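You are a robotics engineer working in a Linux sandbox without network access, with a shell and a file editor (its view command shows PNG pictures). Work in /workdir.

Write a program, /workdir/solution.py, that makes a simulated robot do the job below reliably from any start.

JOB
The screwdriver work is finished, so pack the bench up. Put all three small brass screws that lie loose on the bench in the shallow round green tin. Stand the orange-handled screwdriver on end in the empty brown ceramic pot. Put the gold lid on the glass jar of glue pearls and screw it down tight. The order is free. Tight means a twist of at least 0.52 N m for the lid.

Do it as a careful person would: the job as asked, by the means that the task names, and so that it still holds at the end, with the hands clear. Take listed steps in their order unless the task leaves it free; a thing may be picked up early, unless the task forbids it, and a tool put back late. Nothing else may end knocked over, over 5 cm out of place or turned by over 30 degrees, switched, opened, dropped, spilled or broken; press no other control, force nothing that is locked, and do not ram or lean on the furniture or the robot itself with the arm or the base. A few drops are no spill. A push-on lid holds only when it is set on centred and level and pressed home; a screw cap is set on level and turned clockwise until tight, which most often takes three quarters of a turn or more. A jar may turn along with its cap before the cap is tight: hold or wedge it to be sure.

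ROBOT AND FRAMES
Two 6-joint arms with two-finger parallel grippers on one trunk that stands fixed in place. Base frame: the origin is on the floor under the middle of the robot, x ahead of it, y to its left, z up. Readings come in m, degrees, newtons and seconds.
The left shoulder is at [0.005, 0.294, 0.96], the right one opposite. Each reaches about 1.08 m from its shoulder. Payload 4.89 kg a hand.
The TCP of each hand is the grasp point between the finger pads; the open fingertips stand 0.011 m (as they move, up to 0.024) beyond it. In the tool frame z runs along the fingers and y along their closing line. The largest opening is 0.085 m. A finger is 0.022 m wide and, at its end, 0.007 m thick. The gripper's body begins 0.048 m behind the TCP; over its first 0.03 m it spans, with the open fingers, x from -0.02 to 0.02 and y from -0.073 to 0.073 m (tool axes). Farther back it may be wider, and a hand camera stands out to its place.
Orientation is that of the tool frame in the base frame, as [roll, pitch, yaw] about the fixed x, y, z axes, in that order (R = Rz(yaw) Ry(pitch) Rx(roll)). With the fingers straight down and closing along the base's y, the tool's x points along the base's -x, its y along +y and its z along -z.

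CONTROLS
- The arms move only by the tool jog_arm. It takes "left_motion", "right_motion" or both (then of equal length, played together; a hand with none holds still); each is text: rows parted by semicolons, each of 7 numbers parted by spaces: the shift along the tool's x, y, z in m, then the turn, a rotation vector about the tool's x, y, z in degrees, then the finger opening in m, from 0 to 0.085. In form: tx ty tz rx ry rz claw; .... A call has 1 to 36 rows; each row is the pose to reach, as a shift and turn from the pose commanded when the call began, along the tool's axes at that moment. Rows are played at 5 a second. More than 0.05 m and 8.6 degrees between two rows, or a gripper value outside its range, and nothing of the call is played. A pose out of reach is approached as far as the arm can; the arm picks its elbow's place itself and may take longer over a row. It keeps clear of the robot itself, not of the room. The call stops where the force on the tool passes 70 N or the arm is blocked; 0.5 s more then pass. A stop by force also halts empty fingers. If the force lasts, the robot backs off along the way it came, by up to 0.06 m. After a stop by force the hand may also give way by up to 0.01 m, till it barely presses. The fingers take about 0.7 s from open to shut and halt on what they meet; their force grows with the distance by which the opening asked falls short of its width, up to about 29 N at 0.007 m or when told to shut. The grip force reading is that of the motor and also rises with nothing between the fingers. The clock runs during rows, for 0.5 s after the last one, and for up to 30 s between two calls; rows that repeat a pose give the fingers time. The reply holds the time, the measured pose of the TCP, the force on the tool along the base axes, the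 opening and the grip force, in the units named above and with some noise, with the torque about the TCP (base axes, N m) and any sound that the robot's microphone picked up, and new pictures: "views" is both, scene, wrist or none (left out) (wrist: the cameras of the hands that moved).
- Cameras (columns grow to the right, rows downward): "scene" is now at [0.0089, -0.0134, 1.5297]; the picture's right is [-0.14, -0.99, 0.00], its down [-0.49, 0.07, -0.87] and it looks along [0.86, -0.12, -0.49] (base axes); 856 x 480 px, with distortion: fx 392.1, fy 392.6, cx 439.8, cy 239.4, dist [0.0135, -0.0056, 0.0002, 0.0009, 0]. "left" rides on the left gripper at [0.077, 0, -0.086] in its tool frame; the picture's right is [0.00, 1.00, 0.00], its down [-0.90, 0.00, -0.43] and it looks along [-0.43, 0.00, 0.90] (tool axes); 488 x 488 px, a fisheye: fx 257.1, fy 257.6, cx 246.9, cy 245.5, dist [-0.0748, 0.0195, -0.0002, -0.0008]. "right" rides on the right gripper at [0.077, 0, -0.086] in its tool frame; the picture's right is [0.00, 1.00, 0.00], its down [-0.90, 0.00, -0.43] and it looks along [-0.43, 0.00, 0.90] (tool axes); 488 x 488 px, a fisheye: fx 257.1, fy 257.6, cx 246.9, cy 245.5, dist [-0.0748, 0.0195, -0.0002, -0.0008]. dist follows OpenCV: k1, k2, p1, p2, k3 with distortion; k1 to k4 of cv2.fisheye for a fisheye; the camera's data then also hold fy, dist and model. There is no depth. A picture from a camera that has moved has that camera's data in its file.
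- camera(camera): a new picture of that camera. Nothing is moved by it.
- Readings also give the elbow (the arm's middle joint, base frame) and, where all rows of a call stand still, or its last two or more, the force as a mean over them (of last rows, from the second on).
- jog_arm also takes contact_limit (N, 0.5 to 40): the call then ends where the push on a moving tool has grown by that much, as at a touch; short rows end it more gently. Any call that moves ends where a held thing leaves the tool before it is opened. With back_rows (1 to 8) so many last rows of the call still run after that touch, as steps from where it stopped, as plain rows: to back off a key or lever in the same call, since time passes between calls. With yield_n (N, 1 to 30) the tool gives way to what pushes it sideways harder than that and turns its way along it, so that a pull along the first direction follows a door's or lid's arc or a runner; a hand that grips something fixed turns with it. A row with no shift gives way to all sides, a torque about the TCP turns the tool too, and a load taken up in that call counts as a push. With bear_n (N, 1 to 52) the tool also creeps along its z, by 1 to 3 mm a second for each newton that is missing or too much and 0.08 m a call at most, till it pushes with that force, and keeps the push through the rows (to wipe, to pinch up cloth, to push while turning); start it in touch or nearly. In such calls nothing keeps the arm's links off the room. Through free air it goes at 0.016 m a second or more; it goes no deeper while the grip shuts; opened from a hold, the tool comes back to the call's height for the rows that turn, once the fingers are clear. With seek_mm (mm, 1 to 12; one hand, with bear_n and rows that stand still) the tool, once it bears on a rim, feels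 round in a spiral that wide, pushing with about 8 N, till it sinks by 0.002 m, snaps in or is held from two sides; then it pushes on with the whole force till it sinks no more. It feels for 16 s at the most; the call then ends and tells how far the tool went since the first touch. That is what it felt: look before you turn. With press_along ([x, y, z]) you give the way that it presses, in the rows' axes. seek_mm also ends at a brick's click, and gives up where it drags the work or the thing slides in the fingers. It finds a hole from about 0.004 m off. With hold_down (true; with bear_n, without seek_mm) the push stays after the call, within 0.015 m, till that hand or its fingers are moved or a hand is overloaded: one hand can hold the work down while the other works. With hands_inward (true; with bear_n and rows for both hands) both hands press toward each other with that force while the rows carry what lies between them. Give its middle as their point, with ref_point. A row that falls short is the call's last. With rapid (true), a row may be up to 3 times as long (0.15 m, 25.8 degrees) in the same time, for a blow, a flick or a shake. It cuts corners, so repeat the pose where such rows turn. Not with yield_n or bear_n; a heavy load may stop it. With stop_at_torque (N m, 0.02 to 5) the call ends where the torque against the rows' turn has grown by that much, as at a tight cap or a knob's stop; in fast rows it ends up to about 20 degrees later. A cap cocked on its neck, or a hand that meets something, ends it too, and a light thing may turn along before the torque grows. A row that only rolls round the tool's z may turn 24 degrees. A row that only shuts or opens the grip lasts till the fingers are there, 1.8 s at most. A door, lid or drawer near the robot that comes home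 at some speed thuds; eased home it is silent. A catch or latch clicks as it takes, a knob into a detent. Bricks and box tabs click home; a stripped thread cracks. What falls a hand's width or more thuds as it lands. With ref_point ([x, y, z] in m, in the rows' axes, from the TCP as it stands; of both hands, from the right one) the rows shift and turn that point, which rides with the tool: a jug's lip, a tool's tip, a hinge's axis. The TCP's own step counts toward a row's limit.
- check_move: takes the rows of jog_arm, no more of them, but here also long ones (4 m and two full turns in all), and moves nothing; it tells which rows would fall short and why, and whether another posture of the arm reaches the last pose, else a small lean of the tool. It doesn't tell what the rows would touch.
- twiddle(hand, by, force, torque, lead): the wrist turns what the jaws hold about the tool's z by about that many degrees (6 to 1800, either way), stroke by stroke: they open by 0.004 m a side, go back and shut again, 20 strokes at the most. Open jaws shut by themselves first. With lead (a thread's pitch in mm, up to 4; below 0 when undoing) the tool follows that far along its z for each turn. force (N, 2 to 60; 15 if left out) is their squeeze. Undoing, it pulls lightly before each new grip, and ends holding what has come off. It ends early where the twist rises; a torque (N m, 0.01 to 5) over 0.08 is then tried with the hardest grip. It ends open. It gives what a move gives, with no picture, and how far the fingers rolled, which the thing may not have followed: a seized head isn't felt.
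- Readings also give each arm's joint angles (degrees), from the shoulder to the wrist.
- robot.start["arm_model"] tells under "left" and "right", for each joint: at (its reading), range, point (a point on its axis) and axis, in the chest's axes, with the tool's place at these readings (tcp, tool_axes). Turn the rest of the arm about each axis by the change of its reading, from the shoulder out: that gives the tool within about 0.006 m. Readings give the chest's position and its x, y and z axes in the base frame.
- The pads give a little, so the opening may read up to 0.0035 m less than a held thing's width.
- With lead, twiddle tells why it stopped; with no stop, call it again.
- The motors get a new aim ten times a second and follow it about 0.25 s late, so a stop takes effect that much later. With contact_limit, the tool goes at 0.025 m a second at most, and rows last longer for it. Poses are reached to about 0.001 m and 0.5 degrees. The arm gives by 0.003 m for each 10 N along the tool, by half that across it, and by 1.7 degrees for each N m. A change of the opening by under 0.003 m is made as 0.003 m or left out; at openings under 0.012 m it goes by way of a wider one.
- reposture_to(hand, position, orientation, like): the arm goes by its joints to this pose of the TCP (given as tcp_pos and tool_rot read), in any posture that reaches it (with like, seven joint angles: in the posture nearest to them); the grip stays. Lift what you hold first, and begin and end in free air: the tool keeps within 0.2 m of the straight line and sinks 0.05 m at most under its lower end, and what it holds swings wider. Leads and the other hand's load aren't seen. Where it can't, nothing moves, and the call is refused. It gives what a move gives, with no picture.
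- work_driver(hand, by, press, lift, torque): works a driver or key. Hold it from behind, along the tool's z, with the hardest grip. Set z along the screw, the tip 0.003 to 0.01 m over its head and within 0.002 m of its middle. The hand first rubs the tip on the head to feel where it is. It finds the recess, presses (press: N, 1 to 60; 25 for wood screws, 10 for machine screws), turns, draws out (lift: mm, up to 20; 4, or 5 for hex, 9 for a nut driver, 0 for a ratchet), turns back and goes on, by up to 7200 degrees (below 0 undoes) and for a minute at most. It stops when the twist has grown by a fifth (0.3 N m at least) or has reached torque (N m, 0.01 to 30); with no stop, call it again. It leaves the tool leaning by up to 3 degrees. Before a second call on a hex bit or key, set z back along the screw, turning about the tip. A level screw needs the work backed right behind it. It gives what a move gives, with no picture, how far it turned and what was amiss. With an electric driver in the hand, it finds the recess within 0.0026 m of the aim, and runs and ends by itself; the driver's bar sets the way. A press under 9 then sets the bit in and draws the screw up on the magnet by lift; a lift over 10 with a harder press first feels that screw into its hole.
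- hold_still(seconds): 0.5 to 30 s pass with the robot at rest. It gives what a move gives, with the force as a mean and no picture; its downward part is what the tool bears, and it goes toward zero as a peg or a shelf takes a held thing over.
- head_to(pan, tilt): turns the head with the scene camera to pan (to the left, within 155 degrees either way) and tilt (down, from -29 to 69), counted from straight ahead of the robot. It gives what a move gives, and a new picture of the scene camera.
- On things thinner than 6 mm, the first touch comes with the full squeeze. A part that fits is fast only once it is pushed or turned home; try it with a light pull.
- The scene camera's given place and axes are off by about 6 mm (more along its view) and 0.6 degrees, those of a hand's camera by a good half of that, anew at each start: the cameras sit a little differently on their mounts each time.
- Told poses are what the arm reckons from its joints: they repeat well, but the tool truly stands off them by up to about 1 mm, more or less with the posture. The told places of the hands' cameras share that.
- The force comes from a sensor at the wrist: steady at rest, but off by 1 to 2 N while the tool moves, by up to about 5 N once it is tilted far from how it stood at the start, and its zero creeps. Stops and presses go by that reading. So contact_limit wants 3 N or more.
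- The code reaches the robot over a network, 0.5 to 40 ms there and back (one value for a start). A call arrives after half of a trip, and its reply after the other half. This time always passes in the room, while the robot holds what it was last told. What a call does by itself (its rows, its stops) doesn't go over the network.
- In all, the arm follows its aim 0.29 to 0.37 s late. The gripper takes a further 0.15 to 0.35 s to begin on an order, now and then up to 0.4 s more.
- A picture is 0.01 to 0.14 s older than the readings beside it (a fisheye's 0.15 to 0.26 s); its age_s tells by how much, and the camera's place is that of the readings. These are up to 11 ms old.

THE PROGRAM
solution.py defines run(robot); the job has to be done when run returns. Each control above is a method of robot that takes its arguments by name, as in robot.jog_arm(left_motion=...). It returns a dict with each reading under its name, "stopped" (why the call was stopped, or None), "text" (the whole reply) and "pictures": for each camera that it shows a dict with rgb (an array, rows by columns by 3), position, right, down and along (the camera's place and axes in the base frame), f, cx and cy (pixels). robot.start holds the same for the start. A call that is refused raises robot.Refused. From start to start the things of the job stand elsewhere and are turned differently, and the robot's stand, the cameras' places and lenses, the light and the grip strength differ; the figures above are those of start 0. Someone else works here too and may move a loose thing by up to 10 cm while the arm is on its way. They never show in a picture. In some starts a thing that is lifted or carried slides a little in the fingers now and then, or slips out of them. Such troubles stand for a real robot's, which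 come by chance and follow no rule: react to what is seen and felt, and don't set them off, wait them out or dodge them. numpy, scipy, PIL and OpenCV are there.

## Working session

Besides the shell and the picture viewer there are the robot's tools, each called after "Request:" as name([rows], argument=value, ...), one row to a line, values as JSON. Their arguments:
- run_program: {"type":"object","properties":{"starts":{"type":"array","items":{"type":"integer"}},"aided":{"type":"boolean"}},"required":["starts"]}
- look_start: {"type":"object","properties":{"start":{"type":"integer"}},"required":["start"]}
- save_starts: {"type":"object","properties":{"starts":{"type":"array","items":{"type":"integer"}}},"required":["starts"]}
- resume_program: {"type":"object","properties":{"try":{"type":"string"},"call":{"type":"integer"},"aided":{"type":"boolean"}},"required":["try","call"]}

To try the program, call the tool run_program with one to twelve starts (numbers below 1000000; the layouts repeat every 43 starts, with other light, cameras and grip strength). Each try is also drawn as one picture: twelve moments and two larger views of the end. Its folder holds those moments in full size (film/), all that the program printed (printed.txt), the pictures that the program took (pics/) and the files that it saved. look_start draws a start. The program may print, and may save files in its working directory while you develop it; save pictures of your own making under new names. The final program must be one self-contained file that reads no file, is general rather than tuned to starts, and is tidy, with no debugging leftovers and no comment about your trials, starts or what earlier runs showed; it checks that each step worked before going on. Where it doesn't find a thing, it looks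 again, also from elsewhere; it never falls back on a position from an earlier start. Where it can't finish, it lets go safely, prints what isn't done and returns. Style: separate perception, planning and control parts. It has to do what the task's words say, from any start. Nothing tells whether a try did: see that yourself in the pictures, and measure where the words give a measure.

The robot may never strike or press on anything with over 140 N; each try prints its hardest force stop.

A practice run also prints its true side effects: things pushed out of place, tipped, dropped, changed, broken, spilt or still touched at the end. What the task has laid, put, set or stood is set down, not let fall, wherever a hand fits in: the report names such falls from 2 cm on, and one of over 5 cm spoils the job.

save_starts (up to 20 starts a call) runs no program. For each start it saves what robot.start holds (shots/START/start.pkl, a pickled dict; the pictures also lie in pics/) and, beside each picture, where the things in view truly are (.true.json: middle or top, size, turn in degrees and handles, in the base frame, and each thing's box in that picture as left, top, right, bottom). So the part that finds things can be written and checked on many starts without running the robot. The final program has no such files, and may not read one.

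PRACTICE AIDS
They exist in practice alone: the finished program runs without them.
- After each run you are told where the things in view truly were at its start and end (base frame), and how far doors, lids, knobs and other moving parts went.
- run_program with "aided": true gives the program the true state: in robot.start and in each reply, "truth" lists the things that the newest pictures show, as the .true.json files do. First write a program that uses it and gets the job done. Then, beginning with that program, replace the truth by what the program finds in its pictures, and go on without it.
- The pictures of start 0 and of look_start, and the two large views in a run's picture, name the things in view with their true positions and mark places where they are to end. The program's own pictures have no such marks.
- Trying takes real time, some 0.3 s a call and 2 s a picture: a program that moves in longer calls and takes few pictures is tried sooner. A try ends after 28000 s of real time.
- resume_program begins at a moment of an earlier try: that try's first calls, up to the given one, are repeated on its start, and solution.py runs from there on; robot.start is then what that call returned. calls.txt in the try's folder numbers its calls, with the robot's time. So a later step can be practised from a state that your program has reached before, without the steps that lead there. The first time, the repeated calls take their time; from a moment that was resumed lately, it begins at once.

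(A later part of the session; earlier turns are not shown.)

```bash
cd /workdir && ls -la dev/v.png dev/v2.png && cmp solution.py /tmp/solution_043.py && cmp solution.py runs/043_*/solution.py && echo identical && python3 -c "import ast;ast.parse(open('solution.py').read());print('parses')" && ls runs/043_*/
```

```text
-rw-r--r-- 1 agent agent 2174529 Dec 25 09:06 dev/v.png
-rw-r--r-- 1 agent agent 2172055 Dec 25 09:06 dev/v2.pngcmp: invalid --ignore-initial value ‘runs/043_start14790/solution.py’
cmp: Try 'cmp --help' for more information.
```

View /workdir/dev/v.png

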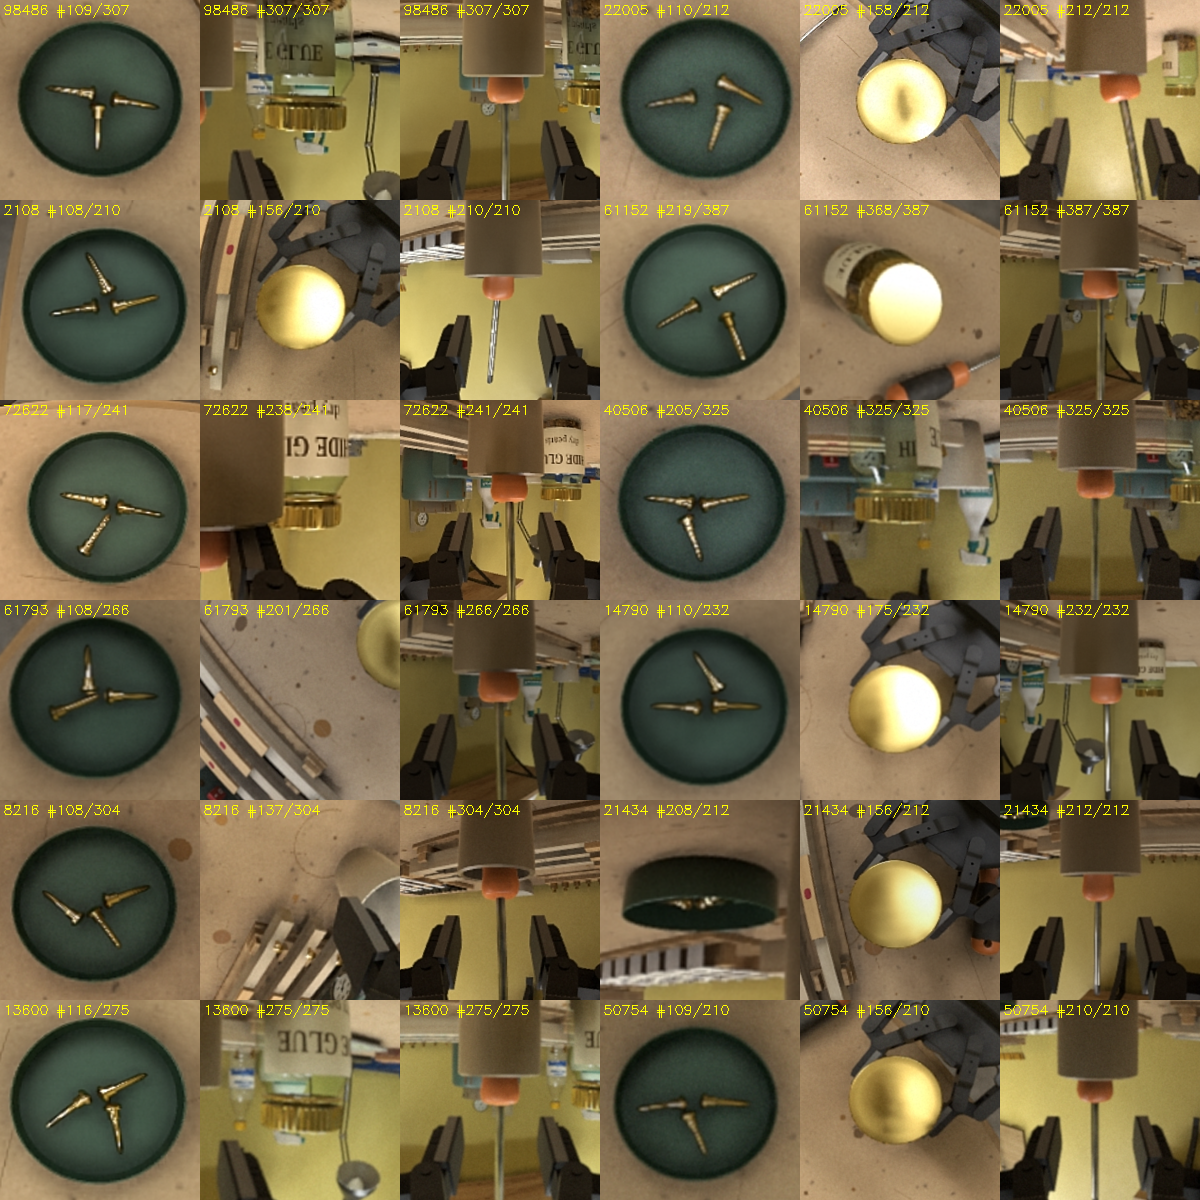

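View /workdir/dev/v2.png

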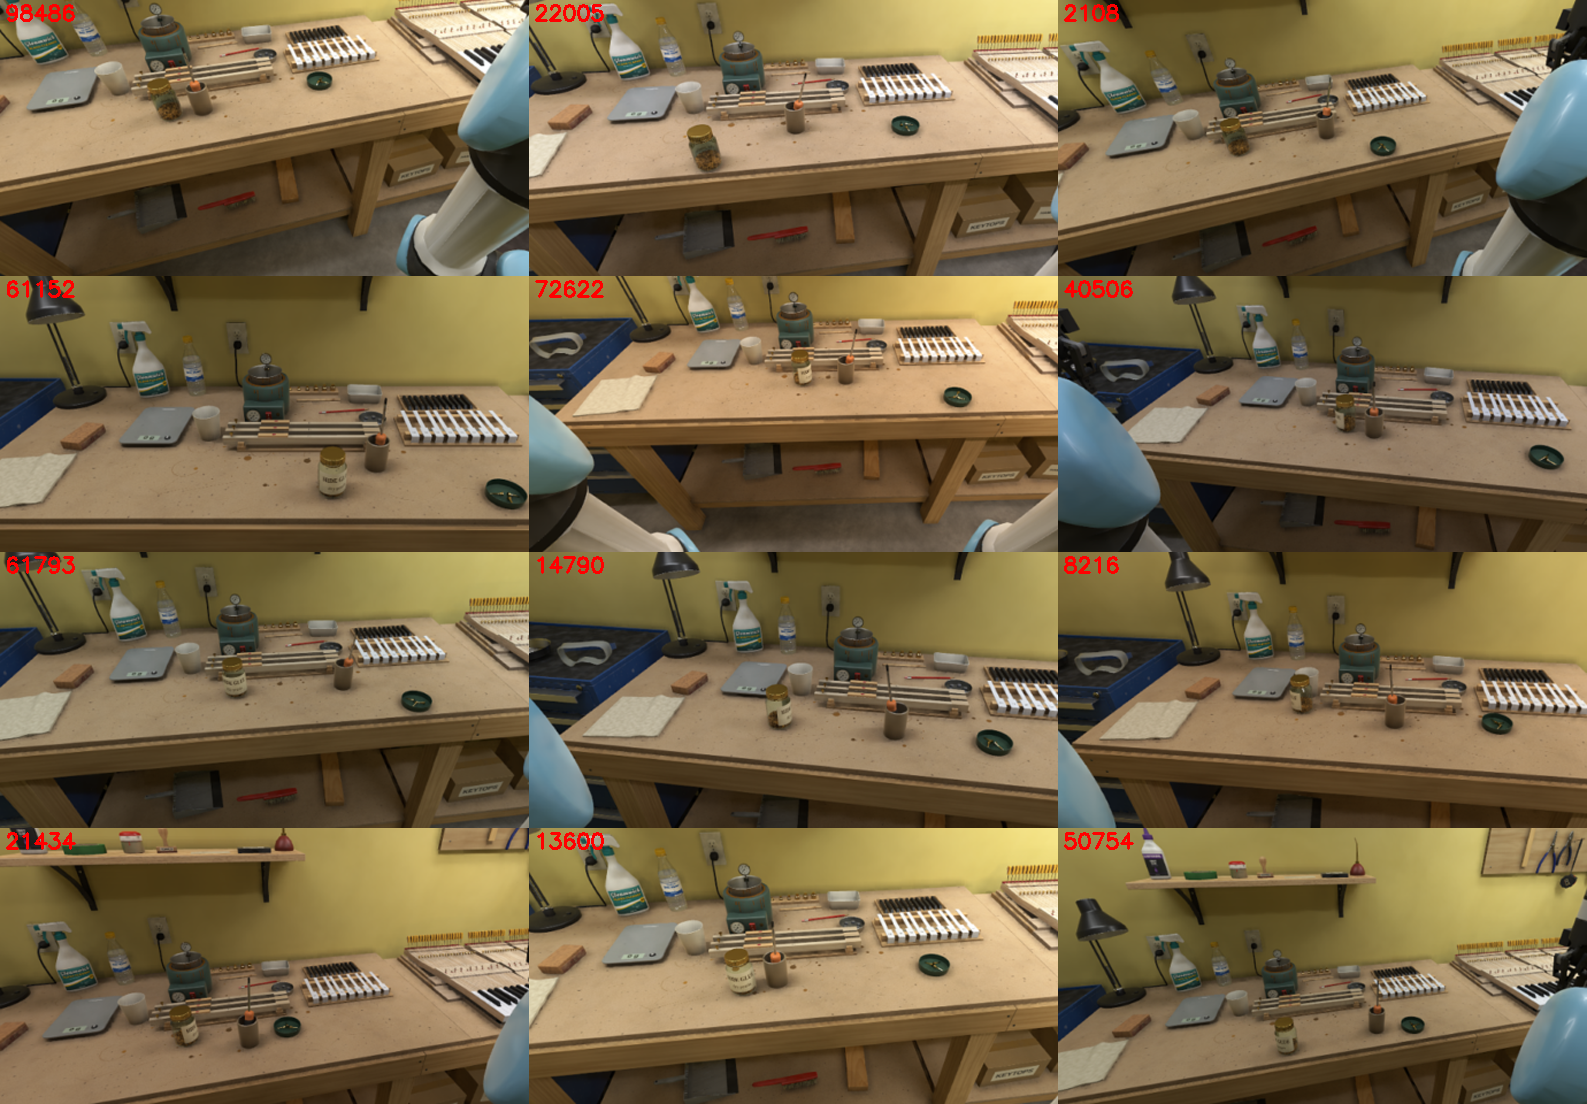

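```bash
cd /workdir && for d in runs/043_*; do cmp -s solution.py $d/solution.py && echo "$d same" || echo "$d DIFFERS"; done; python3 -c "import ast;ast.parse(open('solution.py').read());print('parses')"; ls runs/043_start21434/pics | grep png | tail -40; echo; cat runs/043_start21434/printed.txt | tail -20; echo ----; for d in runs/043_*; do echo "== $d"; cat $d/printed.txt | tail -12; done
```

```text
runs/043_start13600 same
runs/043_start14790 same
runs/043_start2108 same
runs/043_start21434 same
runs/043_start22005 same
runs/043_start40506 same
runs/043_start50754 same
runs/043_start61152 same
runs/043_start61793 same
runs/043_start72622 same
runs/043_start8216 same
runs/043_start98486 same
parses
000_left.png
000_right.png
000_scene.png
004_left.png
006_left.png
009_left.png
011_left.png
014_left.png
016_left.png
020_right.png
023_right.png
026_right.png
028_right.png
031_right.png
033_right.png
038_right.png
041_right.png
055_right.png
062_right.png
065_right.png
078_right.png
086_right.png
088_right.png
101_right.png
108_right.png
112_left.png
116_left.png
123_left.png
150_left.png
156_left.png
194_right.png
197_right.png
205_right.png
208_right.png
212_right.png

Done: all three screws in the tin.
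The lid is tight at 0.73 N m.
Done: the lid tight on the jar, and the jar in its place.
Done: the screwdriver on end in the pot.
----
== runs/043_start13600
Done: all three screws in the tin.
The lid is tight at 0.75 N m.
Done: the lid tight on the jar, and the jar in its place.
Done: the screwdriver on end in the pot.
== runs/043_start14790
Done: all three screws in the tin.
The lid is tight at 0.76 N m.
Done: the lid tight on the jar, and the jar in its place.
Done: the screwdriver on end in the pot.
== runs/043_start2108
Done: all three screws in the tin.
The lid is tight at 0.78 N m.
Done: the lid tight on the jar, and the jar in its place.
Done: the screwdriver on end in the pot.
== runs/043_start21434
Done: all three screws in the tin.
The lid is tight at 0.73 N m.
Done: the lid tight on the jar, and the jar in its place.
Done: the screwdriver on end in the pot.
== runs/043_start22005
Done: all three screws in the tin.
The lid is tight at 0.76 N m.
Done: the lid tight on the jar, and the jar in its place.
Done: the screwdriver on end in the pot.
== runs/043_start40506
Trouble: the screw slipped in the fingers.
Trouble: the screw slipped in the fingers.
Done: all three screws in the tin.
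The lid is tight at 0.74 N m.
Done: the lid tight on the jar, and the jar in its place.
Done: the screwdriver on end in the pot.
== runs/043_start50754
Done: all three screws in the tin.
The lid is tight at 0.76 N m.
Done: the lid tight on the jar, and the jar in its place.
Done: the screwdriver on end in the pot.
== runs/043_start61152
Trouble: the screw does not show where it was expected.
Done: all three screws in the tin.
The lid is tight at 0.72 N m.
Done: the lid tight on the jar, and the jar in its place.
Trouble: the screwdriver slipped in the fingers.
Done: the screwdriver on end in the pot.
== runs/043_start61793
Done: all three screws in the tin.
The lid is tight at 0.74 N m.
Done: the lid tight on the jar, and the jar in its place.
Done: the screwdriver on end in the pot.
== runs/043_start72622
Done: all three screws in the tin.
The lid is tight at 0.75 N m.
Done: the lid tight on the jar, and the jar in its place.
Done: the screwdriver on end in the pot.
== runs/043_start8216
Done: all three screws in the tin.
Trouble: the fingers met something on their way to the lid.
The lid is tight at 0.74 N m.
Done: the lid tight on the jar, and the jar in its place.
Done: the screwdriver on end in the pot.
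== runs/043_start98486
Done: all three screws in the tin.
Trouble: the jar slipped in the fingers.
The lid is tight at 0.72 N m.
Done: the lid tight on the jar, and the jar in its place.
Trouble: the screwdriver slipped in the fingers.
Done: the screwdriver on end in the pot.
```

View /workdir/runs/043_start21434/pics/108_right.png

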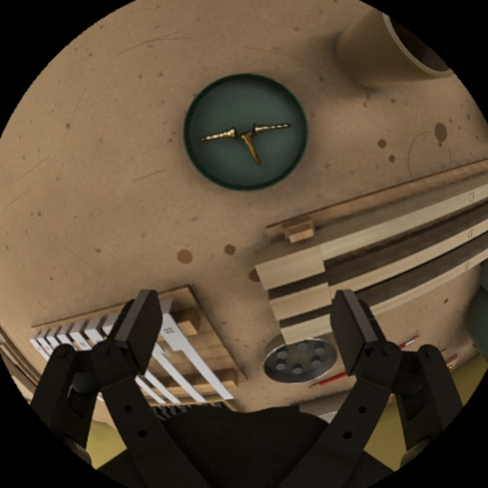

